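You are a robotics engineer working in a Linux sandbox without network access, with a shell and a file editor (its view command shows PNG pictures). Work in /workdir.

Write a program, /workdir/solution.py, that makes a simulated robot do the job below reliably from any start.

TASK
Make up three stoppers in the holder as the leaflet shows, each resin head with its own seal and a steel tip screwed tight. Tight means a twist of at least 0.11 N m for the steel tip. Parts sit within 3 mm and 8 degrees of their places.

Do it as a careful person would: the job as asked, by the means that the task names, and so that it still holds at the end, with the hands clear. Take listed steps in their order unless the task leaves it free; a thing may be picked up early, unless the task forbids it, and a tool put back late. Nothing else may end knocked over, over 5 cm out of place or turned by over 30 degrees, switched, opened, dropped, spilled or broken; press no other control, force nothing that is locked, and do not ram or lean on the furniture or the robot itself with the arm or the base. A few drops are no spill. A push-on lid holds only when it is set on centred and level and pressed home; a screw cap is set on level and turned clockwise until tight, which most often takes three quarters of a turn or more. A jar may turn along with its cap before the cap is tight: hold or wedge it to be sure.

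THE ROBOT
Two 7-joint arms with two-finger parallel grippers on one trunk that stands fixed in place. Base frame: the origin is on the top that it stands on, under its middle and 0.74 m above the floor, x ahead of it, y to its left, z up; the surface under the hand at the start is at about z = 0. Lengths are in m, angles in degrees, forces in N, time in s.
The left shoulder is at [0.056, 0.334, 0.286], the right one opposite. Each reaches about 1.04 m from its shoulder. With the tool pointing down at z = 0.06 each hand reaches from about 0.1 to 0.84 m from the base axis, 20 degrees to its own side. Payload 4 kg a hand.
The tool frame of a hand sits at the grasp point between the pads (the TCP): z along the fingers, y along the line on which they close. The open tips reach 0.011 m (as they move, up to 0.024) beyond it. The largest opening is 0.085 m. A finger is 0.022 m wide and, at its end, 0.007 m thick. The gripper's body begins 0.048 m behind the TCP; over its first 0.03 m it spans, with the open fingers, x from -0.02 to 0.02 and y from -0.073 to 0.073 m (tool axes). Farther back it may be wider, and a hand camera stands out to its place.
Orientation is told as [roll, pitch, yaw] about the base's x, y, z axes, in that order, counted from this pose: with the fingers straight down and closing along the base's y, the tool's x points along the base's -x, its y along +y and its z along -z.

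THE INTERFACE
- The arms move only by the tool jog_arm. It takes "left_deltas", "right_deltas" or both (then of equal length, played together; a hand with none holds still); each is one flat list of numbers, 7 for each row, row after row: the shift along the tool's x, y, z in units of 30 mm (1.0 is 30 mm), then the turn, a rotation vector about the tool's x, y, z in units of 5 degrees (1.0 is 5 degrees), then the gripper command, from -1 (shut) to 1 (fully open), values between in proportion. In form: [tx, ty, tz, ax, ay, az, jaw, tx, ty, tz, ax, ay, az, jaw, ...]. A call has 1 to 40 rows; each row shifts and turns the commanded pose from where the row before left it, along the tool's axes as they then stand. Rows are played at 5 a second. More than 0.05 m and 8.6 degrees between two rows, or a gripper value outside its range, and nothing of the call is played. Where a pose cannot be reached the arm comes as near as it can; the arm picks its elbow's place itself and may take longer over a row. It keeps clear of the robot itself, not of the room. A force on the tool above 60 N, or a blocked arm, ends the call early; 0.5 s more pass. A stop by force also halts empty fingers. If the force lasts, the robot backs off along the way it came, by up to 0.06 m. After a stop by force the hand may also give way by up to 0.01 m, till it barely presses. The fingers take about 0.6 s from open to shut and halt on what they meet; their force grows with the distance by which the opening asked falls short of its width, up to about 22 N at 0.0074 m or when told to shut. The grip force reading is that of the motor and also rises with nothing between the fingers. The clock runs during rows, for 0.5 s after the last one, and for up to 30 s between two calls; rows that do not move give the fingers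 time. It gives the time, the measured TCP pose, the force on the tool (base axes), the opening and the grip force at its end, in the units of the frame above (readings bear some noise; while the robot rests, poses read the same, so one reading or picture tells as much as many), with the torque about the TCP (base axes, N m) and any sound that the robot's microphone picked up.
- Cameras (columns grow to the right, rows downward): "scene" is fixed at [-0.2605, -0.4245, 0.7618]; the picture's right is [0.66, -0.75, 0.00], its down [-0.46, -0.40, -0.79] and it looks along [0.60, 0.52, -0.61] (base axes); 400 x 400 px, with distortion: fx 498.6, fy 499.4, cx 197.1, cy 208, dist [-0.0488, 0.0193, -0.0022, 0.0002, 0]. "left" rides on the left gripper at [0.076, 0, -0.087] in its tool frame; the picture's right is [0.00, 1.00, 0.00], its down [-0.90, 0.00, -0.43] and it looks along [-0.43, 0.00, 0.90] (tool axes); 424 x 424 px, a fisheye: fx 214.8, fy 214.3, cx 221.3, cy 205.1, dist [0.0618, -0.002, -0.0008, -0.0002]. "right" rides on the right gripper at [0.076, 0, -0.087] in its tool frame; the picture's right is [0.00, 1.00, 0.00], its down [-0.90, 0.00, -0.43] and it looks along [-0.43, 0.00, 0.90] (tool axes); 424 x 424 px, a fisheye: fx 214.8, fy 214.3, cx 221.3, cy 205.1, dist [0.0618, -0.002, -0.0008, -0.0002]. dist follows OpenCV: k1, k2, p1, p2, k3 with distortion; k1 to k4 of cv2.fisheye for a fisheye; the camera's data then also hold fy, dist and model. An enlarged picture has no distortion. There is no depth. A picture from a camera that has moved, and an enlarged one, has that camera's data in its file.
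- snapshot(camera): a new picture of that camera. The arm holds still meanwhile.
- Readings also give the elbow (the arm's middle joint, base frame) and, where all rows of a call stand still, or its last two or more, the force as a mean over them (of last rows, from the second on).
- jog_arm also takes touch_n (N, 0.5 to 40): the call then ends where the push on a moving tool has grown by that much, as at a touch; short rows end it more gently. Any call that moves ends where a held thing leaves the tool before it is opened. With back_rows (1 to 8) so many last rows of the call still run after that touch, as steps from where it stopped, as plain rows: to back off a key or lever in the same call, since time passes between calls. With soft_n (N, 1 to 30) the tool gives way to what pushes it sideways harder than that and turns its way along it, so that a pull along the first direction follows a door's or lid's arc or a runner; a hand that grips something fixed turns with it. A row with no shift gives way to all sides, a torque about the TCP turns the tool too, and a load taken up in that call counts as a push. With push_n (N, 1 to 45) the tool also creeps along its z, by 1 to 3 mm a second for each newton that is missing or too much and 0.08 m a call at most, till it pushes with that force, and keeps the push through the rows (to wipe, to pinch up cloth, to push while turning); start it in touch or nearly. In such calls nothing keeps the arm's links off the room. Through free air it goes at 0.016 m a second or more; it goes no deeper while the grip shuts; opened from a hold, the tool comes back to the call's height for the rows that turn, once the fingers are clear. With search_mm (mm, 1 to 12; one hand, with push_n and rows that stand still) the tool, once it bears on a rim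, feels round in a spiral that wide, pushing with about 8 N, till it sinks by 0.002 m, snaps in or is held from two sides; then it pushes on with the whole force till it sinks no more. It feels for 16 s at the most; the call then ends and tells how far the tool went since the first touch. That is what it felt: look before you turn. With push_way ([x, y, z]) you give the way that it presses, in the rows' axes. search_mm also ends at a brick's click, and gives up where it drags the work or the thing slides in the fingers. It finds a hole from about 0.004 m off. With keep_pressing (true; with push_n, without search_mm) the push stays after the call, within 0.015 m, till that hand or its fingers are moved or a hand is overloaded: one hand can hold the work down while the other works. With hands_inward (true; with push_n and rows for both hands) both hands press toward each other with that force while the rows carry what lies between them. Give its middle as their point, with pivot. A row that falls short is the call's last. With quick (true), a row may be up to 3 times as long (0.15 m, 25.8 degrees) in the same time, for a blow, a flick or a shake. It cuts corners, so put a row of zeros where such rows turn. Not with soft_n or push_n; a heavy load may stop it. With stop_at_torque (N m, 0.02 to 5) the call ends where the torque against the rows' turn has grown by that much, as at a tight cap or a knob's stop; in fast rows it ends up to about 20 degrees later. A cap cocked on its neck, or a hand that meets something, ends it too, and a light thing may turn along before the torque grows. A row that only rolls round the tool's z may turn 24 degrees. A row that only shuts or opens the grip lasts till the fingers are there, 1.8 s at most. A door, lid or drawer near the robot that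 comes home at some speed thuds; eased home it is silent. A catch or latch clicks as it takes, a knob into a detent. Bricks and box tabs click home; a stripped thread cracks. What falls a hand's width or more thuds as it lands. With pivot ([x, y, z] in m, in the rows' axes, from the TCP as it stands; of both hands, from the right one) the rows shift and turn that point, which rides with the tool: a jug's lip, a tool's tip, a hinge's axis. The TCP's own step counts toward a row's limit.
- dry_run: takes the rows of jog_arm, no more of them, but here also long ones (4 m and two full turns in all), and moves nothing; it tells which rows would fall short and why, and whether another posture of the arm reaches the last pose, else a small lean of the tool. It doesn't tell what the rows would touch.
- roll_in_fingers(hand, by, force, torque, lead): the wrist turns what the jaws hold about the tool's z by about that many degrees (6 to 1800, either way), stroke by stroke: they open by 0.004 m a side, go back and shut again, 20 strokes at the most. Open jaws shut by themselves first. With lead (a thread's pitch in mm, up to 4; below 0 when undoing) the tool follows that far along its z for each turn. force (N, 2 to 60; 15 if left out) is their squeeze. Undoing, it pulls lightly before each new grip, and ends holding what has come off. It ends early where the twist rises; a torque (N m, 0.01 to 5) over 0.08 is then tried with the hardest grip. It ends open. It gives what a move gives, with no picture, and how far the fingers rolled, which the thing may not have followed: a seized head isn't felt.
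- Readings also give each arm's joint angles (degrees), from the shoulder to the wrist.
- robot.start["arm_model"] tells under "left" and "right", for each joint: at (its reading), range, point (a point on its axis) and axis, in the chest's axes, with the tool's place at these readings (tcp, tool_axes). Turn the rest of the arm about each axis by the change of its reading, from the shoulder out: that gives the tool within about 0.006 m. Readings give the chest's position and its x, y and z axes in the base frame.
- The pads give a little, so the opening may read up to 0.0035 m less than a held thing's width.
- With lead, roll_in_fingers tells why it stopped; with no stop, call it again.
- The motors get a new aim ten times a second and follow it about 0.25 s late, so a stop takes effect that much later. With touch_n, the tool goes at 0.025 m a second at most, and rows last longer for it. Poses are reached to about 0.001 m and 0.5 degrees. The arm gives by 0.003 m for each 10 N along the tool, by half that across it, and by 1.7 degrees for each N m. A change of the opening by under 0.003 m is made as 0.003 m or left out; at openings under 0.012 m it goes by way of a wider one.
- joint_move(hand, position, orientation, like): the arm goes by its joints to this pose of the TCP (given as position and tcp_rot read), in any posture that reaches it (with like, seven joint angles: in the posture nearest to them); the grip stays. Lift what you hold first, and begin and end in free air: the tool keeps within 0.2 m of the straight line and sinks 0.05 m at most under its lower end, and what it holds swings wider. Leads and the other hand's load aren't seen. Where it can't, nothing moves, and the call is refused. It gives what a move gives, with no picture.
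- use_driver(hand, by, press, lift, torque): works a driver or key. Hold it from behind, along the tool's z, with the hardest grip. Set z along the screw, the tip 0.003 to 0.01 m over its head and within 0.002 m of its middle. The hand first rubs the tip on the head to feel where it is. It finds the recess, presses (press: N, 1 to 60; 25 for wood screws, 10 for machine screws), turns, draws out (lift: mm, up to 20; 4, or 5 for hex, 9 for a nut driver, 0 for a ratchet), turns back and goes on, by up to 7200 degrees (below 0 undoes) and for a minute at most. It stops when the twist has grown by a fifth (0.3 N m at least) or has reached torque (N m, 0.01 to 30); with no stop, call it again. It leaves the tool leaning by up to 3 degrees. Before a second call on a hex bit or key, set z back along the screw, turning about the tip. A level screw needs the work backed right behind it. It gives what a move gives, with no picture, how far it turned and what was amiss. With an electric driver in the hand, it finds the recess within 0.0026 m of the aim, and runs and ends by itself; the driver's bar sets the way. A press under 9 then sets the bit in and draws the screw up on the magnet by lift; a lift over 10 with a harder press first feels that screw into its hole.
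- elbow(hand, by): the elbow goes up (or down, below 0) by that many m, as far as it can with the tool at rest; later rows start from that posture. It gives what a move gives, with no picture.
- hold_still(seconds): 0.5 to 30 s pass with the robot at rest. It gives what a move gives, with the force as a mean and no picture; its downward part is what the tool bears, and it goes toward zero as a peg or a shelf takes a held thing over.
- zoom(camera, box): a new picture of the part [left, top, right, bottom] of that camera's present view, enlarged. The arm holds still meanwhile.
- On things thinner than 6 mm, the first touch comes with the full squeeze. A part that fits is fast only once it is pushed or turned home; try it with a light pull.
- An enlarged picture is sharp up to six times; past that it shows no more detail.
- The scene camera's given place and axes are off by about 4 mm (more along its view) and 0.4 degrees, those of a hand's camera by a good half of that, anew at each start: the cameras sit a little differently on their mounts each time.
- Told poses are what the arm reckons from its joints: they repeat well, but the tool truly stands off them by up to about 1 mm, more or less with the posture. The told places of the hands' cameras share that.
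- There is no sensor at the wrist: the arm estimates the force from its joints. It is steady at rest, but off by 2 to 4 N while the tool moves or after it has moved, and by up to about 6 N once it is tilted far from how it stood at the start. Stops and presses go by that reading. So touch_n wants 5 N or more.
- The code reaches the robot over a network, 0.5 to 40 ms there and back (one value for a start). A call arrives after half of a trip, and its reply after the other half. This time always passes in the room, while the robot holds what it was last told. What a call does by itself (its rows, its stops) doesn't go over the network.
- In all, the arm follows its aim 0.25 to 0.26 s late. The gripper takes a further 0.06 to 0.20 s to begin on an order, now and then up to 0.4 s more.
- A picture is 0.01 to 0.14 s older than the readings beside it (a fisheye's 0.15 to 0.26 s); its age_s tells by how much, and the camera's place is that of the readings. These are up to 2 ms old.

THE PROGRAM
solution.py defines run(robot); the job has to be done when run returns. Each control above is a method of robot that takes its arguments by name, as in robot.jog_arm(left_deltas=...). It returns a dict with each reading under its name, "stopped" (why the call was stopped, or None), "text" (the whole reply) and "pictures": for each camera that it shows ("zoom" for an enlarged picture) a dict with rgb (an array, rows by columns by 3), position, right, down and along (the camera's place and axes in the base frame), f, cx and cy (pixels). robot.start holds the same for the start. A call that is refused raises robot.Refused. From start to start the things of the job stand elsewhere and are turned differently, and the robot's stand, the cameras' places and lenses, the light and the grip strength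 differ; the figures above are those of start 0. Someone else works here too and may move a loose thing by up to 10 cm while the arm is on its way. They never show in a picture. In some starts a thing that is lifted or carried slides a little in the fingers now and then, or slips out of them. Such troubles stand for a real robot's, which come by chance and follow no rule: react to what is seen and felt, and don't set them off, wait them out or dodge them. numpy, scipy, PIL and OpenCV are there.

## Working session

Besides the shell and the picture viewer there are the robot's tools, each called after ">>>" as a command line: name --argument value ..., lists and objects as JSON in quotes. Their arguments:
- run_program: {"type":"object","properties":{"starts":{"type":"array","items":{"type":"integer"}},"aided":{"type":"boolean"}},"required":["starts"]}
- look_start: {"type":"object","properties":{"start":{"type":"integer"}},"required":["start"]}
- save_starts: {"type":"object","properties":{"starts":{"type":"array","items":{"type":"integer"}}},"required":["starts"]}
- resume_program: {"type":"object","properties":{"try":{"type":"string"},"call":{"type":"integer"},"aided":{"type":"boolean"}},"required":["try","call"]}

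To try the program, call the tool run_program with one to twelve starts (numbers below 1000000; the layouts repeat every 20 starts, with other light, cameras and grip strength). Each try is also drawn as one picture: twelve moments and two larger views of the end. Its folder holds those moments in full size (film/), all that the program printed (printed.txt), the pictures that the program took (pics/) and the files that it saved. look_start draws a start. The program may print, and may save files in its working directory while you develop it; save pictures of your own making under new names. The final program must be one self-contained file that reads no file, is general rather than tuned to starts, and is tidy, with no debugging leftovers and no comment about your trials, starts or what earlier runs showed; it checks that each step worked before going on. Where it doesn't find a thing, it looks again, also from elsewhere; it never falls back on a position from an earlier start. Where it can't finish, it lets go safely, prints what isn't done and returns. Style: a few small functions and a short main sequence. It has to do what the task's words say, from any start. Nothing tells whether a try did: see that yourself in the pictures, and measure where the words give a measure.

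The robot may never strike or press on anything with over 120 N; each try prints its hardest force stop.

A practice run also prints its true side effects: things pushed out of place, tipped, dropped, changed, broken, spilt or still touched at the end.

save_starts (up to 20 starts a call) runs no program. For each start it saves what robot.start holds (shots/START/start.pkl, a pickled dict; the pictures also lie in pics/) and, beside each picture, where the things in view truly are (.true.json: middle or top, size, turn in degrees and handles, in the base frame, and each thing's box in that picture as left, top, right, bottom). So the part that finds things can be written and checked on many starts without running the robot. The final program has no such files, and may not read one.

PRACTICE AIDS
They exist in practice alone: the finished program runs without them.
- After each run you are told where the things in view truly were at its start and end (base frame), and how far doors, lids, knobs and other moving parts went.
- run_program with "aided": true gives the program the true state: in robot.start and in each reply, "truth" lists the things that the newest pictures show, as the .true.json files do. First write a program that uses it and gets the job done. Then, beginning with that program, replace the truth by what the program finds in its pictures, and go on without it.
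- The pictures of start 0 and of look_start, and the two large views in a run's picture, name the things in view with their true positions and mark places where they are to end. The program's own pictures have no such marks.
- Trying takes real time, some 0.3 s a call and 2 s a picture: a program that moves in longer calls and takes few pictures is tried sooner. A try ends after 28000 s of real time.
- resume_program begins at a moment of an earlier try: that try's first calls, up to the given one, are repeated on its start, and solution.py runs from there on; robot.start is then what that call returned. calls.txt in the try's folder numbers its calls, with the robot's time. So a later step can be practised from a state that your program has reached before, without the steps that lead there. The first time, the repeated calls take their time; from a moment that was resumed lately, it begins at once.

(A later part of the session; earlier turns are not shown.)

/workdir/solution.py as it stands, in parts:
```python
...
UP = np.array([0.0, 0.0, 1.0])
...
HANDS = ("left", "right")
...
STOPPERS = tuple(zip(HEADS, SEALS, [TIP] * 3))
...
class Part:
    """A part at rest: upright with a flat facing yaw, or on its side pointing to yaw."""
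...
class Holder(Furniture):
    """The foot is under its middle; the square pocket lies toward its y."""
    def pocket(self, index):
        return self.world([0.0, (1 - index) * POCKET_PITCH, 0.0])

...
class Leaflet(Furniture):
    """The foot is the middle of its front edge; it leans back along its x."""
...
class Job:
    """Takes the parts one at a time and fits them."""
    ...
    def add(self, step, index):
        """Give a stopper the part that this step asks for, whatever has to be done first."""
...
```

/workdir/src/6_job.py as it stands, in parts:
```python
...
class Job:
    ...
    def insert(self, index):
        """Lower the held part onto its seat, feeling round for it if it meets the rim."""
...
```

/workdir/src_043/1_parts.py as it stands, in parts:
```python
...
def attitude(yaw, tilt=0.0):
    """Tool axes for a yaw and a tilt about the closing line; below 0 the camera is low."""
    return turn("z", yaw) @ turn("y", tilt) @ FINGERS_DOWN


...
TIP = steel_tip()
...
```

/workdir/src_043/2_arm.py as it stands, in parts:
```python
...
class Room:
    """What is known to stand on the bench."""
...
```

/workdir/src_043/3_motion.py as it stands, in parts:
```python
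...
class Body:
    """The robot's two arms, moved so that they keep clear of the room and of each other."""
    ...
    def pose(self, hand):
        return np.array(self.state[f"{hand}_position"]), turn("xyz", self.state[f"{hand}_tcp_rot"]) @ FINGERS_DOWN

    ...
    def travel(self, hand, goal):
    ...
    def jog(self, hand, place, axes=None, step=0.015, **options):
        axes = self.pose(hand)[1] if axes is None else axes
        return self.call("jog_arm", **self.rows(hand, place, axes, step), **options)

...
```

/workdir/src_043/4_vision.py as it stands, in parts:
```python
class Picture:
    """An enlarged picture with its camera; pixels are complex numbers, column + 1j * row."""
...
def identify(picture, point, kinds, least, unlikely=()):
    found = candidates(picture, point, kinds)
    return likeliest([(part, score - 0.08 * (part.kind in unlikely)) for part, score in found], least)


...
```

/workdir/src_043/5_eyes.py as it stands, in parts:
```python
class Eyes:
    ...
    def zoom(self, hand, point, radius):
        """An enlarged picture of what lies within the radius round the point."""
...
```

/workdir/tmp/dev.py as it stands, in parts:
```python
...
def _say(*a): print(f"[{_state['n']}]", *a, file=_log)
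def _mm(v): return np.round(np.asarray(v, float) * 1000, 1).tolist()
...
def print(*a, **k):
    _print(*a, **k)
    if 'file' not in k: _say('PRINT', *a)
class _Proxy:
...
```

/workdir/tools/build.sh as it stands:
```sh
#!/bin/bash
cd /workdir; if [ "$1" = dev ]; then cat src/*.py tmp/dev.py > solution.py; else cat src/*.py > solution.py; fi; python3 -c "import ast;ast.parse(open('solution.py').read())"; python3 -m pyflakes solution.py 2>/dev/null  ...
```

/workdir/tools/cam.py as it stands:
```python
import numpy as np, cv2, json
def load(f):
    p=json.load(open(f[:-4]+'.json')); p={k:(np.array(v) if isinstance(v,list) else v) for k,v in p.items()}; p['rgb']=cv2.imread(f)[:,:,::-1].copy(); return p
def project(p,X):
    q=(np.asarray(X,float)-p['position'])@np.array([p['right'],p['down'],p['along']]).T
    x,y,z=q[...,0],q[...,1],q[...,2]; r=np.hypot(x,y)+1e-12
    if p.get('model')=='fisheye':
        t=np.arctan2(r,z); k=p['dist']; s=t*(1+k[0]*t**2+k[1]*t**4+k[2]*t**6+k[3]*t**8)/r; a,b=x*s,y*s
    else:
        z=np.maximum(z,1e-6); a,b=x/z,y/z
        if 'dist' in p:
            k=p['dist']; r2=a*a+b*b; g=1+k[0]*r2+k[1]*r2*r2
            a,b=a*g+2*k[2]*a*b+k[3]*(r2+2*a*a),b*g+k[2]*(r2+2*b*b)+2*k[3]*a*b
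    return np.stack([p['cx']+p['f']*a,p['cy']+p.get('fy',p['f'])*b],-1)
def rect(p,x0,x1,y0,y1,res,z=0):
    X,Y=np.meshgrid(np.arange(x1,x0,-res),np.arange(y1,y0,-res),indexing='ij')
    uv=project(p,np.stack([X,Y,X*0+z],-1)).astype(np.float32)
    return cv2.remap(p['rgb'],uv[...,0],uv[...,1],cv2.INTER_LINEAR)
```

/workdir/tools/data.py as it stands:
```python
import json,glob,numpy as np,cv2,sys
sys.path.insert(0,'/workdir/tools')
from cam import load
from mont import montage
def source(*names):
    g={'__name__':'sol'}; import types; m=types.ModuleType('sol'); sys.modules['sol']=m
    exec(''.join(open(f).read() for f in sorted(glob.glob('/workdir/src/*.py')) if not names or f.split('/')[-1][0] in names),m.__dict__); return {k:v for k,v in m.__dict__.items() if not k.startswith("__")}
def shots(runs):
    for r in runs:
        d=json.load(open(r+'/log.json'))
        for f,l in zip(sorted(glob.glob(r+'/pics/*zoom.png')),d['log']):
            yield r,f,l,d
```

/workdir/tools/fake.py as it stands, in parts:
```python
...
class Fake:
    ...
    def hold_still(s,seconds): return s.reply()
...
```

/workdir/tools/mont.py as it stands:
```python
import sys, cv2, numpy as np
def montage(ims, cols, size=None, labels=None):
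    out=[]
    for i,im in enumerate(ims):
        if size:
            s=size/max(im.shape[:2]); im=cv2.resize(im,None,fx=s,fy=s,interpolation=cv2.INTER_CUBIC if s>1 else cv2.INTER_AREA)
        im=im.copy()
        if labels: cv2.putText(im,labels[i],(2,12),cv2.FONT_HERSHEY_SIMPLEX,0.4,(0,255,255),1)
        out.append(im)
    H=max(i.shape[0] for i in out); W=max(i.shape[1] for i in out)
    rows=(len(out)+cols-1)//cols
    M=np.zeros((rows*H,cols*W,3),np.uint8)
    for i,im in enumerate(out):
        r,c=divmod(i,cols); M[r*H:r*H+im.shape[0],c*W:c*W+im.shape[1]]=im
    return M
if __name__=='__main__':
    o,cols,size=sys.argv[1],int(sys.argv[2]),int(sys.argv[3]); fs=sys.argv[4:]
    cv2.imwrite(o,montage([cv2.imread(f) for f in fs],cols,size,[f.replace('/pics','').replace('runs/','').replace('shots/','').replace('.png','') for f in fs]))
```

View /workdir/tmp/m.png

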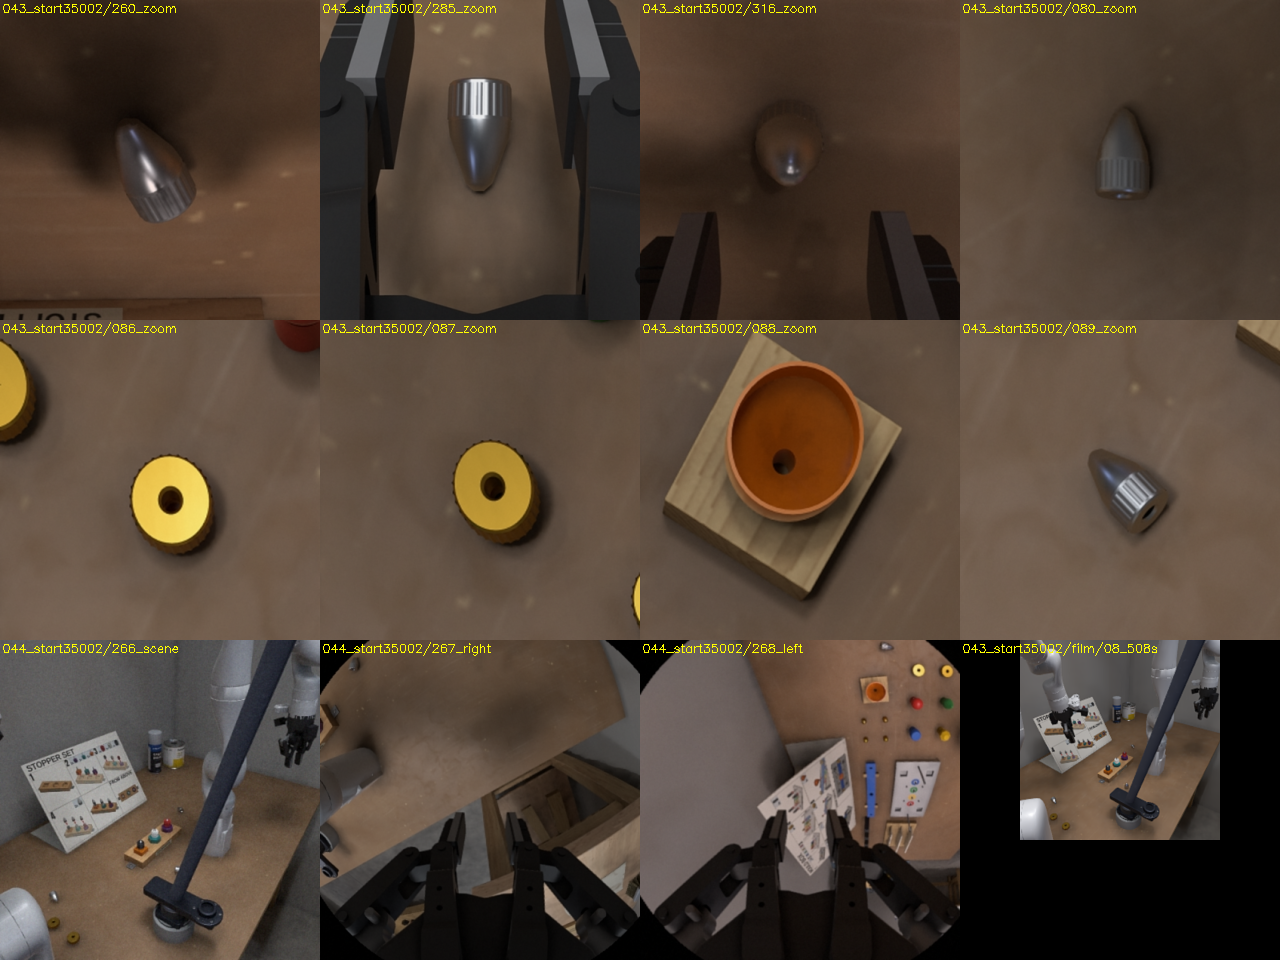

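```bash
cd /workdir && cat > tmp/st.py <<'E'
import sys,pickle; sys.path.insert(0,'tools')
from data import *
source(); from sol import *
for n,p in ((260,(0.086,-0.167)),(80,(0.268,-0.458)),(89,(0.299,0.115))):
    pic=Picture(load(f'runs/043_start35002/pics/{n:03d}_zoom.png'),np.zeros(3))
    t=identify(pic,np.r_[p,0.0],[TIP],0.2); print(t.foot.round(4).tolist(),t.yaw,t.pitch,t.middle)
s=pickle.load(open('runs/044_start35002/state.pkl','rb')); print(s.keys(), s['pictures'].keys())
E
python3 tmp/st.py
```

```text
[0.0958, -0.163, 0.0] 203.0 8 [ 0.08167    -0.169       0.00933086]
[0.253, -0.4473, 0.0] 325.6666666666667 8 [ 0.26567    -0.456       0.00933086]
[0.3123, 0.1101, 0.0] 165.33333333333334 8 [0.2975     0.114      0.00933086]
dict_keys(['stopped', 'text', 'time_s', 'left_position', 'left_tcp_rot', 'left_force', 'left_wrist_torque', 'left_gripper_width', 'left_grip_force', 'left_joint angles', 'left_elbow', 'right_position', 'right_tcp_rot', 'right_force', 'right_wrist_torque', 'right_gripper_width', 'right_grip_force', 'right_joint angles', 'right_elbow', 'chest position', 'chest axes', 'pictures', 'arm_model']) dict_keys([])
```

```bash
cd /workdir && cat > tmp/probe2.py <<'E'


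def run(robot):
    p = _Proxy(robot); p.start = dict(robot.start); p.start["pictures"] = {}
    for h in HANDS: p.start["pictures"][h] = robot.snapshot(camera=h)["pictures"][h]
    job = Job(p); room = job.room; body = job.body
    room.holder = Holder(np.array([0.22, -0.225, 0.0]), 0.0); room.leaflet = Leaflet(np.array([0.515 - 0.0965, -0.238, 0]), 0.0)
    room.fitted = [[Part(k, room.holder.pocket(i) + k.seat * UP) for k in STOPPERS[i][:2]] for i in range(3)]
    room.loose = [Part(TIP, np.array([0.0958, -0.163, 0.0]), 203.0, 8), Part(TIP, np.array([0.253, -0.4473, 0.0]), 325.7, 8), Part(TIP, np.array([0.3123, 0.1101, 0.0]), 165.3, 8)]
    body.opening = {"left": 0.032, "right": 0.034}
    old = body.call; stops = []
    class Enough(BaseException): pass
    def call(control, **k):
        r = old(control, **k)
        if control == "joint_move":
            _say("   like", np.round(k["like"]).tolist(), "got", r[k["hand"] + "_joint angles"], "aim", _mm(k["position"]), "elbow", r[k["hand"] + "_elbow"])
            if r["stopped"]:
                _say(r["text"]); stops.append(1)
                for c in ("scene", "right"): robot.snapshot(camera=c)
                if len(stops) >= 2: raise Enough
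        return r
    body.call = call
    oldp = job.put_down
    def put(*a):
        oldp(*a); raise Enough
    job.put_down = put
    try: job.add(2, 0)
    except Enough: pass
E
cat src/*.py tmp/dev.py tmp/probe2.py > solution.py
```

```text
(no output)
```

>>> resume_program --try "043_start35002" --call 224

```text
start 35002: the program ran to its end; ended at 469 s after 29 calls; force stops 0; side effects: none; picture: runs/045_start35002/film.png
truly, at the start (base frame, m): square resin head middle [0.072, -0.088, 0.028], turned 134.0 degrees; ribbed seal middle [0.345, -0.332, 0.011], turned -35.0 degrees; six-sided resin head middle [0.12, 0.04, 0.028], turned 116.0 degrees; ribbed seal middle [0.335, -0.221, 0.011], turned 122.0 degrees; eight-sided resin head middle [0.144, -0.1, 0.028], turned -120.0 degrees; ribbed seal middle [0.14, -0.232, 0.011], turned 65.0 degrees; steel tip middle [0.268, -0.458, 0.009], turned -32.0 degrees; steel tip middle [0.299, 0.115, 0.009], turned -145.0 degrees; steel tip middle [0.163, -0.291, 0.009], turned -165.0 degrees; leaflet middle [0.515, -0.238, 0.133], turned -90.0 degrees; lid middle [0.565, -0.705, 0.173], turned -115.0 degrees; spray can middle [0.565, -0.705, 0.089], turned -115.0 degrees; gloss paint tin middle [0.535, -0.825, 0.059], turned -80.0 degrees; pouring funnel middle [0.34, 0.21, 0.027], turned 90.0 degrees
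truly, at the end (base frame, m): square resin head middle [0.22, -0.153, 0.043], turned -180.0 degrees; ribbed seal middle [0.22, -0.153, 0.052], turned -27.0 degrees; six-sided resin head middle [0.22, -0.225, 0.043], turned 150.0 degrees; ribbed seal middle [0.219, -0.225, 0.052], turned 107.0 degrees; eight-sided resin head middle [0.22, -0.297, 0.043], turned -90.0 degrees; ribbed seal middle [0.22, -0.298, 0.052], turned 64.0 degrees; steel tip middle [0.268, -0.458, 0.009], turned -32.0 degrees; steel tip middle [0.299, 0.115, 0.009], turned -145.0 degrees; steel tip middle [0.101, -0.164, 0.016], turned 47.0 degrees; thumb nut middle [0.165, 0.17, 0.008], turned 90.0 degrees; thumb nut middle [0.235, 0.17, 0.008], turned 90.0 degrees; mould box base middle [0.22, 0.545, 0.049], turned -90.0 degrees; pointed stopper pattern middle [0.165, 0.245, 0.025], turned -90.0 degrees; leaflet middle [0.515, -0.238, 0.133], turned -90.0 degrees; faceted stopper pattern middle [0.165, 0.325, 0.023], turned -90.0 degrees; ball stopper pattern middle [0.245, 0.245, 0.022], turned -90.0 degrees
```

```bash
cd /workdir; tools/build.sh; cat runs/045_start35002/log.txt | cut -c1-260; ls runs/045_start35002/pics
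```

```text
[1] joint_move left  t=411 [314.9, 550.2, 385.1] [-20, -16, 131] w 32.4 F [0.9, -1.3, -1.1]  
[1]    like [-41.0, -9.0, -15.0, 106.0, 18.0, 68.0, 73.0] got [-37.0, -9.4, -11.8, 105.7, 19.2, 68.4, 72.6] aim [315.6, 549.7, 385.2] elbow [0.0011, 0.2921, 0.7011]
[2] joint_move left  t=414 [19.0, 642.1, 393.6] [-28, -8, -178] w 32.4 F [-1.1, -0.8, 0.7]  
[2]    like [-89.0, -20.0, 0.0, 113.0, 10.0, 60.0, 87.0] got [-85.9, -20.0, 2.1, 112.9, 11.3, 60.3, 84.9] aim [19.1, 642.4, 393.1] elbow [0.0441, 0.187, 0.681]
[3] joint_move left  t=416 [-76.7, 568.6, 263.8] [-5, 0, -150] w 32.4 F [0.2, -1.2, -0.1]  
[3]    like [-120.0, -5.0, 0.0, 120.0, 0.0, 60.0, 90.0] got [-114.3, -5.2, 5.5, 120.2, 0.3, 60.1, 89.8] aim [-76.4, 568.7, 264.0] elbow [0.0711, 0.294, 0.7052]
[4] joint_move right  t=420 [129.6, -563.6, 270.1] [0, -4, -150] w 33.6 F [-0.2, -0.4, -1.3]  
[4]    like [-71.0, -6.0, -2.0, 120.0, 4.0, 66.0, 98.0] got [-70.5, -6.4, -1.3, 119.8, 3.9, 66.3, 97.6] aim [129.1, -563.7, 270.4] elbow [0.0389, -0.2881, 0.704]
[5] joint_move right  t=423 [246.6, -433.2, 279.9] [-6, -6, -91] w 33.6 F [0.4, -0.6, -1.5]  
[5]    like [-27.0, -8.0, -7.0, 120.0, 7.0, 72.0, 106.0] got [-26.2, -8.0, -7.2, 119.8, 7.3, 72.5, 105.8] aim [246.7, -433.0, 279.7] elbow [0.0039, -0.3092, 0.7021]
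[6] joint_move right  t=425 [240.0, -284.8, 292.4] [-13, -7, -31] w 33.6 F [0.9, 0.9, -1.5]  
[6]    like [18.0, -9.0, -13.0, 120.0, 10.0, 79.0, 114.0] got [18.5, -9.7, -12.7, 119.8, 10.6, 78.5, 113.9] aim [240.1, -285.0, 292.3] elbow [-0.0071, -0.358, 0.7]
[7] joint_move right  t=428 [152.7, -196.9, 308.1] [-21, -6, 27] w 33.6 F [0.2, 0.1, -1.7]  
[7]    like [62.0, -11.0, -19.0, 120.0, 14.0, 85.0, 122.0] got [59.6, -11.1, -21.1, 119.4, 13.6, 84.6, 122.7] aim [152.8, -197.4, 308.4] elbow [0.023, -0.4052, 0.698]
[8] joint_move right  t=431 [49.5, -187.8, 328.1] [-29, -4, 84] w 33.6 F [1.1, -1.4, -1.6]  
[8]    like [107.0, -13.0, -24.0, 119.0, 17.0, 91.0, 130.0] got [104.8, -12.6, -26.2, 119.4, 17.0, 90.8, 130.6] aim [49.8, -187.6, 328.1] elbow [0.09, -0.4199, 0.696]
[9] joint_move right  t=433 [24.5, -150.3, 176.7] [-36, 30, 129] w 33.6 F [0.3, -1.3, -2.2]  
[9]    like [137.0, 24.0, -13.0, 130.0, 30.0, 71.0, 147.0] got [133.5, 24.3, -17.9, 130.1, 31.1, 72.2, 144.5] aim [24.6, -150.1, 177.2] elbow [-0.054, -0.2019, 0.67]
[10] joint_move right  t=435 [73.3, -172.2, 79.6] [0, 66, -157] w 33.6 F [0.7, -3.1, -2.1]  
[10]    like [167.0, 60.0, -3.0, 141.0, 44.0, 51.0, 163.0] got [159.4, 60.7, -12.0, 140.8, 47.5, 57.5, 155.3] aim [73.4, -172.5, 80.0] elbow [-0.281, -0.196, 0.493]
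[12] jog_arm right  t=436 [73.5, -172.1, 79.9] [0, 66, -157] w 33.6 F [1.2, -2.4, -2.3]  
[13] IDENTIFY at [81.7, -169.0, 0.0] -> steel tip [83.2, -166.0, 9.0] yaw 206 pitch 13 score 0.69  cpu 0.2
[14] jog_arm right {'touch_n': 7} t=441 [74.3, -169.9, 19.9] [0, 66, -154] w 33.6 F [0.8, -2.1, -1.7]  
[15] jog_arm right  t=442 [74.3, -169.9, 19.9] [0, 66, -154] w 19.7 F [0.5, -1.8, -1.6]  
[16] jog_arm right  t=444 [73.5, -171.8, 79.7] [0, 66, -154] w 19.7 F [0.4, -2.8, -2.9]  
[17] joint_move right  t=448 [-72.2, -117.8, 165.2] [-46, 2, 123] w 19.7 F [0.9, -2.1, -2.3]  
[17]    like [153.0, 29.0, -14.0, 125.0, 39.0, 71.0, 109.0] got [150.0, 29.1, -17.3, 124.6, 39.9, 72.1, 107.4] aim [-72.1, -117.8, 165.6] elbow [-0.1129, -0.224, 0.655]
[18] joint_move right  t=452 [-136.3, -100.7, 367.1] [9, -25, 52] w 19.7 F [-0.2, -1.9, -2.8]  
[18]    like [151.0, -7.0, -5.0, 108.0, 26.0, 78.0, 72.0] got [146.5, -6.8, -9.1, 107.4, 25.5, 77.5, 72.8] aim [-136.3, -100.7, 367.1] elbow [0.1051, -0.3531, 0.7039]
[19] joint_move right  t=454 [-41.9, -166.2, 600.8] [38, 32, 8] w 19.7 F [0.3, -3.5, -1.6]  
[19]    like [150.0, -42.0, 4.0, 90.0, 13.0, 84.0, 35.0] got [146.2, -42.1, 4.2, 90.3, 10.4, 83.8, 38.1] aim [-42.0, -165.6, 601.0] elbow [0.2969, -0.4821, 0.598]
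[20] joint_move right  t=456 [22.3, -51.7, 408.6] [15, 18, -43] w 19.7 F [0.5, -1.0, -2.0]  
[20]    like [122.0, -23.0, 12.0, 109.0, 11.0, 71.0, 23.0] got [124.6, -23.1, 13.4, 109.1, 12.0, 71.2, 22.0] aim [21.9, -51.4, 408.6] elbow [0.158, -0.4619, 0.673]
[21] joint_move right  t=458 [78.1, -51.1, 227.9] [2, -5, -80] w 19.7 F [-0.6, 0.2, -0.8]  
[21]    like [95.0, 5.0, 6.0, 117.0, 3.0, 62.0, 10.0] got [97.3, 4.9, 8.6, 117.6, 2.6, 61.9, 10.5] aim [77.6, -51.2, 228.0] elbow [0.061, -0.2919, 0.7051]
[22] joint_move right  t=460 [105.7, -154.7, 83.8] [0, -32, -120] w 19.7 F [1.0, 0.5, -1.7]  
[22]    like [68.0, 33.0, 1.0, 126.0, -5.0, 53.0, -3.0] got [67.2, 32.9, -0.7, 125.9, -4.8, 53.1, -3.6] aim [105.9, -154.7, 83.6] elbow [0.153, -0.121, 0.6389]
[24] jog_arm right {'touch_n': 5} t=465 [106.3, -153.9, 26.1] [0, -32, -120] w 19.7 F [1.0, 0.6, 0.5] stopped in row 21 (right hand): the force on the tool changed by as much as was asked; the commanded pose now lies on the row's line, as far along as  
[25] jog_arm right {'touch_n': 5} t=466 [106.4, -153.6, 26.2] [0, -32, -120] w 19.7 F [0.8, 0.8, 0.1] stopped in row 3 (right hand): the force on the tool changed by as much as was asked; the commanded pose now lies on the row's line, as far along as t 
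[26] jog_arm right  t=467 [106.3, -153.9, 26.1] [0, -32, -120] w 36.5 F [1.0, 0.1, -1.3]  
[27] jog_arm right  t=469 [105.3, -154.9, 83.1] [0, -32, -120] w 36.5 F [0.1, -1.5, -1.0]  
[27] PUT_DOWN steel tip [100.0, -165.0, 15.5] yaw 240 pitch None tilt 66 cpu 0.8
266_left.json
266_left.png
267_right.json
267_right.png
281_zoom.json
281_zoom.png
```

```bash
cd /workdir && cat > solution.py <<'E'
import pickle
def run(robot):
    print(robot.start.get("text"))
    pickle.dump(robot.start, open("state.pkl", "wb"))
    for camera in ("scene", "right"):
        robot.snapshot(camera=camera)
E
python3 tools/mont.py tmp/m.png 2 640 runs/044_start35002/pics/26{6_scene,7_right}.png
```

```text
(no output)
```

View /workdir/tmp/m.png

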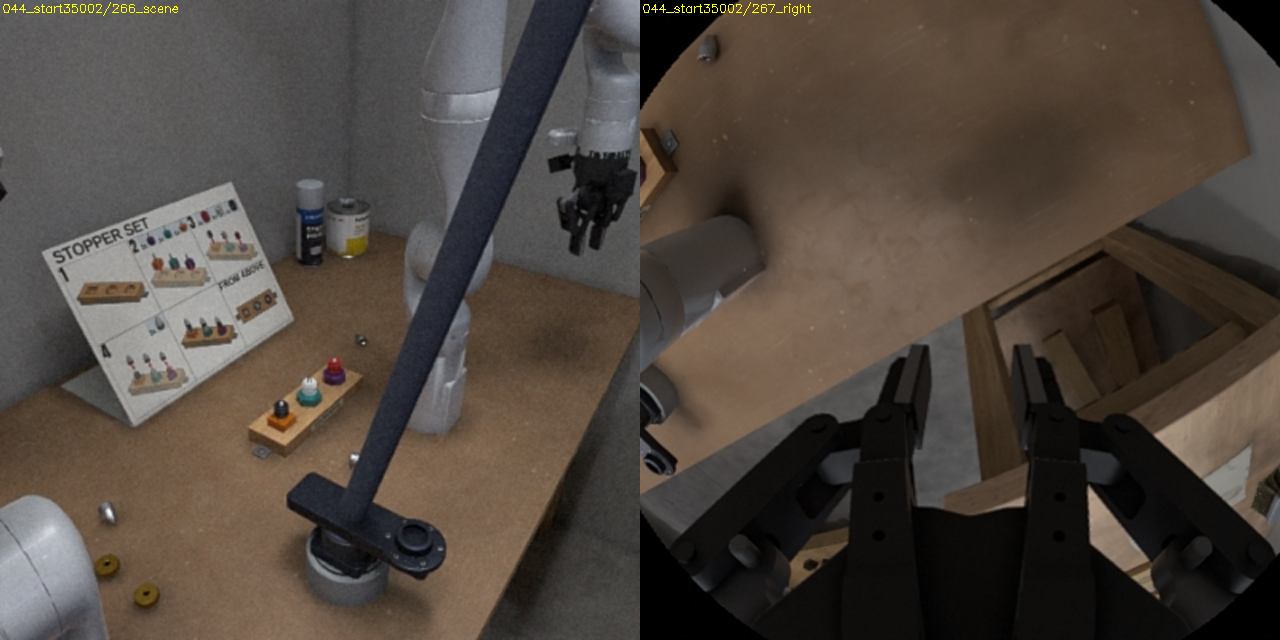

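>>> resume_program --try "043_start35002" --call 232

```text
start 35002: the program ran to its end; ended at 427 s after 2 calls; force stops 2, the hardest at 60 N; side effects: none; picture: runs/046_start35002/film.png
truly, at the start (base frame, m): square resin head middle [0.072, -0.088, 0.028], turned 134.0 degrees; ribbed seal middle [0.345, -0.332, 0.011], turned -35.0 degrees; six-sided resin head middle [0.12, 0.04, 0.028], turned 116.0 degrees; ribbed seal middle [0.335, -0.221, 0.011], turned 122.0 degrees; eight-sided resin head middle [0.144, -0.1, 0.028], turned -120.0 degrees; ribbed seal middle [0.14, -0.232, 0.011], turned 65.0 degrees; steel tip middle [0.268, -0.458, 0.009], turned -32.0 degrees; steel tip middle [0.299, 0.115, 0.009], turned -145.0 degrees; steel tip middle [0.163, -0.291, 0.009], turned -165.0 degrees; leaflet middle [0.515, -0.238, 0.133], turned -90.0 degrees; lid middle [0.565, -0.705, 0.173], turned -115.0 degrees; spray can middle [0.565, -0.705, 0.089], turned -115.0 degrees; gloss paint tin middle [0.535, -0.825, 0.059], turned -80.0 degrees; pouring funnel middle [0.34, 0.21, 0.027], turned 90.0 degrees
truly, at the end (base frame, m): square resin head middle [0.22, -0.153, 0.043], turned -180.0 degrees; ribbed seal middle [0.22, -0.153, 0.052], turned -27.0 degrees; six-sided resin head middle [0.22, -0.225, 0.043], turned 150.0 degrees; ribbed seal middle [0.219, -0.225, 0.052], turned 107.0 degrees; eight-sided resin head middle [0.22, -0.297, 0.043], turned -90.0 degrees; ribbed seal middle [0.22, -0.298, 0.052], turned 64.0 degrees; steel tip middle [0.268, -0.458, 0.009], turned -32.0 degrees; steel tip middle [0.299, 0.115, 0.009], turned -145.0 degrees; steel tip middle [0.086, -0.167, 0.009], turned -104.0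 degrees; mould box base middle [0.22, 0.545, 0.049], turned -90.0 degrees; faceted stopper pattern middle [0.165, 0.325, 0.023], turned -90.0 degrees; long wall middle [0.188, 0.82, 0.035], turned -90.0 degrees
time_s: 426.8
left_position: [-0.0762, 0.5689, 0.2635]
left_tcp_rot: [-5.0, -0.2, -150.0]
left_force: [0.2, -0.7, 1.2]
left_wrist_torque: [0.2, 0.08, 0.14]
left_gripper_width: 0.0324
left_grip_force: 0.0
left_joint angles: [-112.2, -5.2, 6.9, 120.2, 1.0, 60.0, 88.7]
left_elbow: [0.0691, 0.2931, 0.7051]
right_position: [-0.372, -0.4113, 0.1554]
right_tcp_rot: [-28.4, 14.2, -54.4]
right_force: [10.0, -11.5, 16.0]
right_wrist_torque: [-0.34, 0.15, 0.26]
right_gripper_width: 0.0413
right_grip_force: 6.6
right_joint angles: [-152.3, 16.6, 21.2, 133.7, -97.1, 7.1, 35.4]
right_elbow: [-0.051, -0.3818, 0.688]
chest position: [0.0001, -0.0002, 0.2859]
chest axes: [[1.0, 0.0, -0.0003], [0.0, 1.0, -0.0002], [0.0003, 0.0002, 1.0]]
stops so far: 3, the hardest at 60 N
stopped (right hand): the force on the tool passed its limit at 60 N (the readings are from after the stop); the commanded pose is now the measured one
```

```bash
cd /workdir; tools/build.sh; ls runs/046_start35002/pics; python3 tools/mont.py tmp/m2.png 2 640 runs/046_start35002/pics/*.png
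```

```text
275_scene.json
275_scene.png
276_right.json
276_right.png
```

View /workdir/tmp/m2.png

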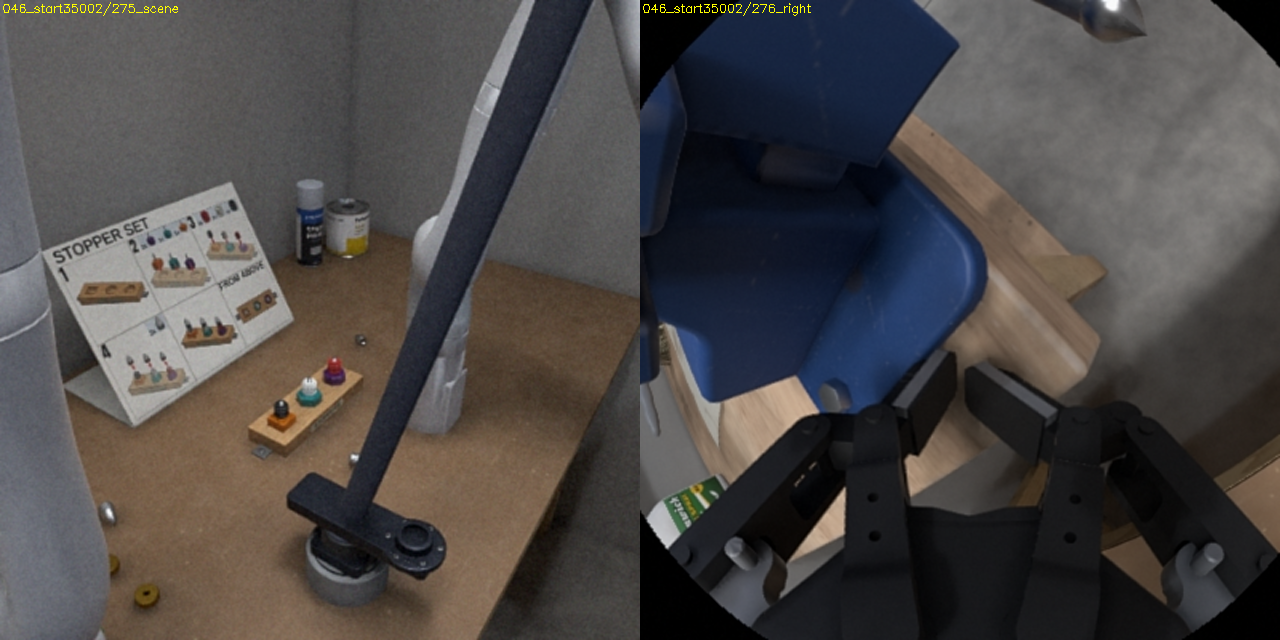

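```bash
cd /workdir && cat runs/046_start35002/pics/276_right.json; echo; cat runs/044_start35002/pics/267_right.json; cat tools/fakeall.sh; nproc; sed -n '/def hand_balls/,/return np.vstack/p' src/2_arm.py
```

```text
{"position": [-0.3701, -0.3416, 0.2478], "right": [0.6492, 0.6007, -0.4667], "down": [0.7277, -0.6692, 0.1508], "along": [-0.2217, -0.4374, -0.8715], "f": 214.8, "cx": 221.3, "cy": 205.1, "fy": 214.3, "dist": [0.0618, -0.002, -0.0008, -0.0002], "model": "fisheye", "age_s": 0.189}
{"position": [-0.0071, -0.6, 0.3503], "right": [-0.494, -0.8655, 0.0827], "down": [-0.7653, 0.4781, 0.4312], "along": [-0.4126, 0.1497, -0.8985], "f": 214.8, "cx": 221.3, "cy": 205.1, "fy": 214.3, "dist": [0.0618, -0.002, -0.0008, -0.0002], "model": "fisheye", "age_s": 0.176}#!/bin/bash
cd /workdir; export OMP_NUM_THREADS=1 OPENBLAS_NUM_THREADS=1
timeout 570 python3 tools/fake.py $1 0 1 2 3 4 5 6 7 8 9 > tmp/f1.txt 2>&1 & timeout 570 python3 tools/fake.py $1 10 11 12 13 14 15 16 17 18 19 > tmp/f2.txt 2>&1; wait; cut -c1-${W:-260} tmp/f1.txt tmp/f2.txt
2
def hand_balls(opening, load):
    """The wrist, the cameras, the gripper and its load as x, y, z and radius in the tool frame."""
    pad, tip = opening / 2, finger_reach(opening)
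    half = [(0.0055, pad + 0.0045, tip - 0.0055, 0.0055), (-0.0055, pad + 0.0045, tip - 0.0055, 0.0055),
            (0.004, pad + 0.008, tip - 0.017, 0.0095), (-0.004, pad + 0.008, tip - 0.017, 0.0095),
            (0.0, pad + 0.012, tip - 0.036, 0.018), (0.0, pad / 2 + 0.032, -0.038, 0.022),
            (0.0, pad / 3 + 0.036, -0.066, 0.025), (0.06, 0.028, -0.153, 0.024)]
    middle = [(0.0, 0.0, -0.255, 0.05), (0.0, 0.0, -0.205, 0.05), (0.0, 0.0, -0.155, 0.05),
              (0.0, 0.0, -0.108, 0.043), (0.0, 0.0, -0.07, 0.032), (0.078, 0.0, -0.1, 0.026),
              (0.0, 0.0, 0.02 if load else -0.07, load)]
    return np.vstack([middle, half, np.array(half) * [1, -1, 1, 1]])
```

```bash
cd /workdir && cat > tmp/probe3.py <<'E'


def run(robot):
    room = Room(); body = Body(robot, room)
    room.holder = Holder(np.array([0.22, -0.225, 0.0]), 0.0); room.leaflet = Leaflet(np.array([0.515 - 0.0965, -0.238, 0]), 0.0)
    body.opening = {"left": 0.032, "right": 0.034}
    for q in ([-41.0, -9.0, -15.0, 106.0, 18.0, 68.0, 73.0], [-89.0, -20.0, 0.0, 113.0, 10.0, 60.0, 87.0], [-120.0, -5.0, 0.0, 120.0, 0.0, 60.0, 90.0]):
        body.travel("left", np.radians(q))
    for hand, s in (("right", -1), ("left", 1)):
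        for place in ((-0.05, s * 0.6, 0.36), (-0.05, s * 0.6, 0.6)):
            body.jog(hand, np.array(place), attitude(-s * 160, -45), step=0.03)
            robot.hold_still(seconds=0.5)
            robot.zoom(camera=hand, box=[101, 60, 341, 300])
            robot.snapshot(camera=hand)
            print(body.pose(hand)[0])
E
cat src/*.py tmp/probe3.py > solution.py
```

```text
(no output)
```

>>> resume_program --try "043_start35002" --call 224

```text
start 35002: the program ran to its end; ended at 433 s after 19 calls; force stops 0; side effects: none; picture: runs/047_start35002/film.png
truly, at the start (base frame, m): square resin head middle [0.072, -0.088, 0.028], turned 134.0 degrees; ribbed seal middle [0.345, -0.332, 0.011], turned -35.0 degrees; six-sided resin head middle [0.12, 0.04, 0.028], turned 116.0 degrees; ribbed seal middle [0.335, -0.221, 0.011], turned 122.0 degrees; eight-sided resin head middle [0.144, -0.1, 0.028], turned -120.0 degrees; ribbed seal middle [0.14, -0.232, 0.011], turned 65.0 degrees; steel tip middle [0.268, -0.458, 0.009], turned -32.0 degrees; steel tip middle [0.299, 0.115, 0.009], turned -145.0 degrees; steel tip middle [0.163, -0.291, 0.009], turned -165.0 degrees; leaflet middle [0.515, -0.238, 0.133], turned -90.0 degrees; lid middle [0.565, -0.705, 0.173], turned -115.0 degrees; spray can middle [0.565, -0.705, 0.089], turned -115.0 degrees; gloss paint tin middle [0.535, -0.825, 0.059], turned -80.0 degrees; pouring funnel middle [0.34, 0.21, 0.027], turned 90.0 degrees
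truly, at the end (base frame, m): square resin head middle [0.22, -0.153, 0.043], turned -180.0 degrees; ribbed seal middle [0.22, -0.153, 0.052], turned -27.0 degrees; six-sided resin head middle [0.22, -0.225, 0.043], turned 150.0 degrees; ribbed seal middle [0.219, -0.225, 0.052], turned 107.0 degrees; eight-sided resin head middle [0.22, -0.297, 0.043], turned -90.0 degrees; ribbed seal middle [0.22, -0.298, 0.052], turned 64.0 degrees; steel tip middle [0.268, -0.458, 0.009], turned -32.0 degrees; steel tip middle [0.299, 0.115, 0.009], turned -145.0 degrees; steel tip middle [0.086, -0.167, 0.009], turned -104.0 degrees
[-0.05   -0.5997  0.359 ]
[-0.05   -0.6004  0.5997]
[-0.0507  0.6001  0.3596]
[-0.0491  0.6     0.6003]
```

```bash
cd /workdir; tools/build.sh; ls runs/047_start35002/pics; python3 tools/mont.py tmp/m2.png 4 424 runs/047_start35002/pics/*.png; for f in runs/047_start35002/pics/*.json; do cat $f | cut -c1-170; echo; done
```

```text
271_zoom.json
271_zoom.png
272_right.json
272_right.png
275_zoom.json
275_zoom.png
276_right.json
276_right.png
280_zoom.json
280_zoom.png
281_left.json
281_left.png
284_zoom.json
284_zoom.png
285_left.json
285_left.png
{"position": [0.0576, -0.6385, 0.3672], "right": [-0.3385, -0.941, 0.0017], "down": [-0.3133, 0.1144, 0.9427], "along": [-0.8873, 0.3186, -0.3336], "f": 297.3, "cx": 212.

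{"position": [0.0576, -0.6385, 0.3672], "right": [-0.3385, -0.941, 0.0017], "down": [-0.3133, 0.1144, 0.9427], "along": [-0.8873, 0.3186, -0.3336], "f": 214.8, "cx": 221.

{"position": [0.0571, -0.6393, 0.6074], "right": [-0.345, -0.9385, -0.0011], "down": [-0.3102, 0.1129, 0.944], "along": [-0.8858, 0.326, -0.3301], "f": 297.3, "cx": 212.5

{"position": [0.0571, -0.6393, 0.6074], "right": [-0.345, -0.9385, -0.0011], "down": [-0.3102, 0.1129, 0.944], "along": [-0.8858, 0.326, -0.3301], "f": 214.8, "cx": 221.3

{"position": [0.0566, 0.6389, 0.3674], "right": [0.3474, -0.9377, 0.0011], "down": [-0.3167, -0.1162, 0.9414], "along": [-0.8826, -0.3273, -0.3373], "f": 297.3, "cx": 212

{"position": [0.0566, 0.6389, 0.3674], "right": [0.3474, -0.9377, 0.0012], "down": [-0.3167, -0.1162, 0.9414], "along": [-0.8826, -0.3273, -0.3373], "f": 214.8, "cx": 221

{"position": [0.0587, 0.6372, 0.6072], "right": [0.3338, -0.9426, 0.0004], "down": [-0.3149, -0.1112, 0.9426], "along": [-0.8885, -0.3148, -0.334], "f": 297.3, "cx": 212.

{"position": [0.0587, 0.6372, 0.6072], "right": [0.3338, -0.9426, 0.0004], "down": [-0.3149, -0.1112, 0.9426], "along": [-0.8885, -0.3148, -0.334], "f": 214.8, "cx": 221.
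```

View /workdir/tmp/m2.png

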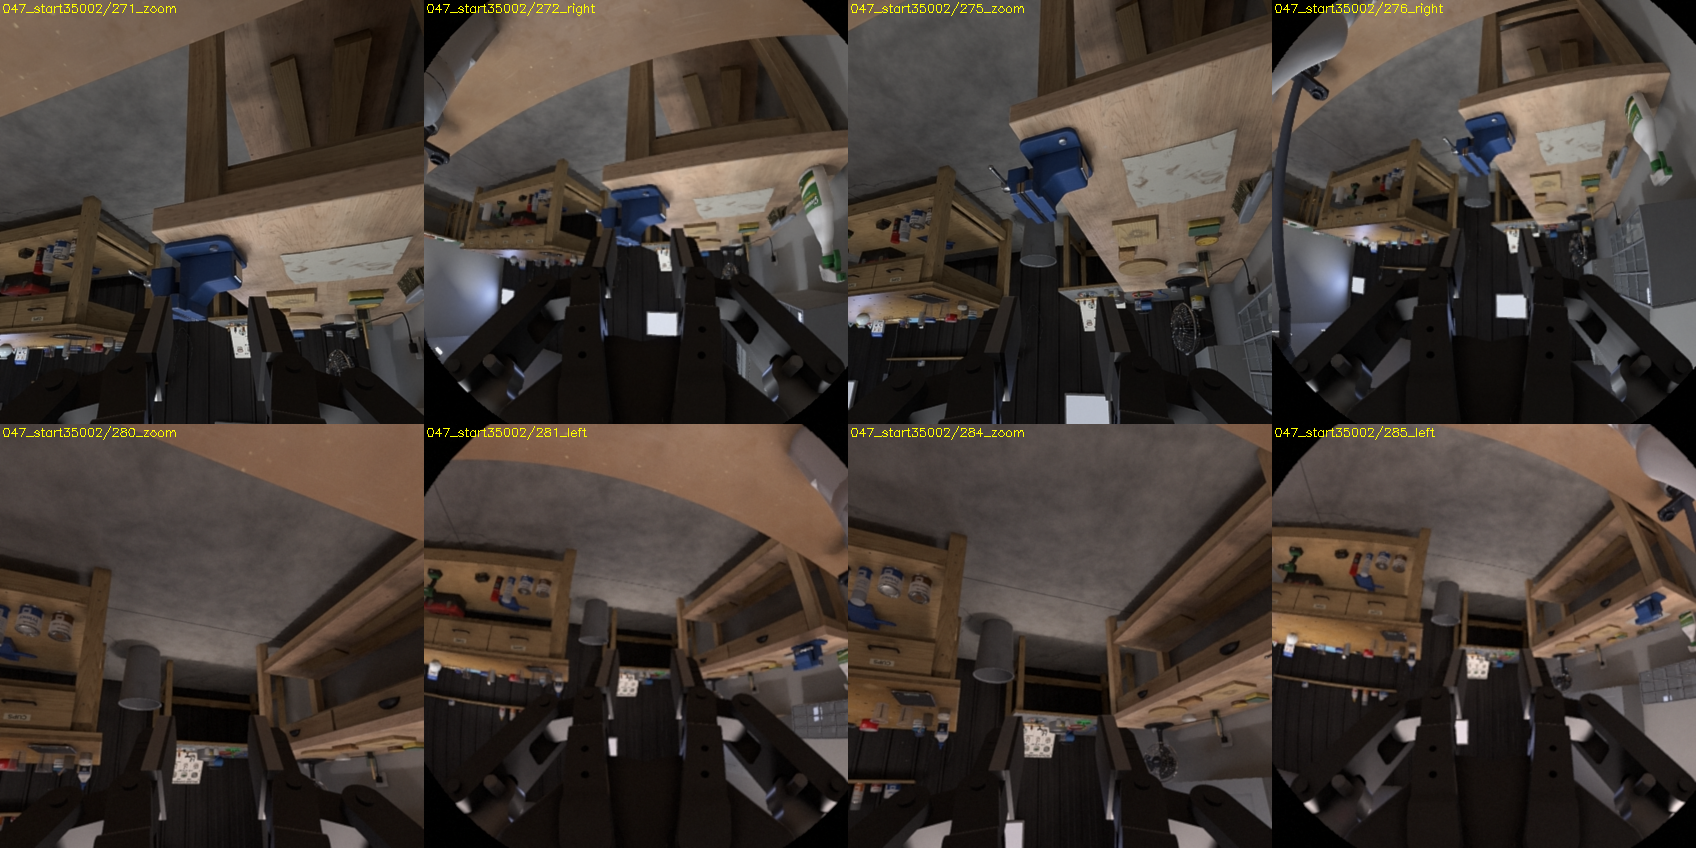

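```bash
cd /workdir && cat > tmp/tri.py <<'E'
import sys; sys.path.insert(0,'tools')
from cam import *
from scipy.optimize import least_squares
P={n:load(f'runs/047_start35002/pics/{n}.png') for n in ('271_zoom','275_zoom','272_right','276_right')}
print({n:p['rgb'].shape for n,p in P.items()})
def tri(name,*obs):
    r=least_squares(lambda X:np.concatenate([project(P[n],X)-np.array(uv)*P[n]['rgb'].shape[0]/424 for n,uv in obs]),[-0.5,-0.5,0.1]); print(name,r.x.round(3),'rel holder',(r.x-[0.22,-0.225,0]).round(3),np.abs(r.fun).max().round(1))
tri('bench corner top',('271_zoom',(153,232)),('275_zoom',(162,123)))
tri('bench corner under',('271_zoom',(154,209)),('275_zoom',(162,106)))
tri('vice handle',('271_zoom',(130,272)),('275_zoom',(141,168)))
tri('vice foot',('271_zoom',(232,237)),('275_zoom',(228,128)))
tri('vice jaw',('271_zoom',(205,318)),('275_zoom',(208,220)))
tri('bottle base',('272_right',(391,170)),('276_right',(364,97)))
tri('bottle top',('272_right',(406,278)),('276_right',(390,180)))
tri('cabinet',('272_right',(372,298)),('276_right',(368,203)))
E
python3 tmp/tri.py; python3 - <<'E'
import json,glob,numpy as np
for s in range(20):
    for f in glob.glob(f'/workdir/shots/{s}/pics/*.true.json'):
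        d=json.load(open(f)); d=d if isinstance(d,list) else d.get('things',d)
        fb=[t for t in d if t['name']=='funnel block']
        if fb: print(s,(np.array(fb[0]['centre'][:2])-[0.12,0.435]).round(3),end='; '); break
E
```

```text
{'271_zoom': (424, 424, 3), '275_zoom': (424, 424, 3), '272_right': (424, 424, 3), '276_right': (424, 424, 3)}
bench corner top [-0.352 -0.38   0.141] rel holder [-0.572 -0.155  0.141] 0.3
bench corner under [-0.354 -0.377  0.094] rel holder [-0.574 -0.152  0.094] 0.7
vice handle [-0.408 -0.299  0.189] rel holder [-0.628 -0.074  0.189] 0.4
vice foot [-0.405 -0.506  0.148] rel holder [-0.625 -0.281  0.148] 1.8
vice jaw [-0.56  -0.399  0.261] rel holder [-0.78  -0.174  0.261] 0.3
bottle base [-0.431 -0.899  0.146] rel holder [-0.651 -0.674  0.146] 0.0
bottle top [-0.463 -0.897  0.401] rel holder [-0.683 -0.672  0.401] 0.7
cabinet [-0.509 -0.831  0.44 ] rel holder [-0.729 -0.606  0.44 ] 3.7
0 [0.32  0.025]; 2 [ 0.22  -0.225]; 3 [0.32  0.025]; 4 [ 0.22  -0.175]; 5 [0.32  0.025]; 6 [ 0.27  -0.125]; 7 [ 0.27  -0.025]; 8 [ 0.22  -0.075]; 9 [ 0.27  -0.025]; 10 [ 0.32  -0.175]; 11 [ 0.32  -0.075]; 12 [ 0.32  -0.125]; 13 [ 0.32  -0.225]; 14 [0.32  0.025]; 15 [ 0.27  -0.075]; 16 [ 0.32  -0.175]; 17 [ 0.27  -0.275]; 18 [ 0.27  -0.175]; 19 [ 0.32  -0.125]; 
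```

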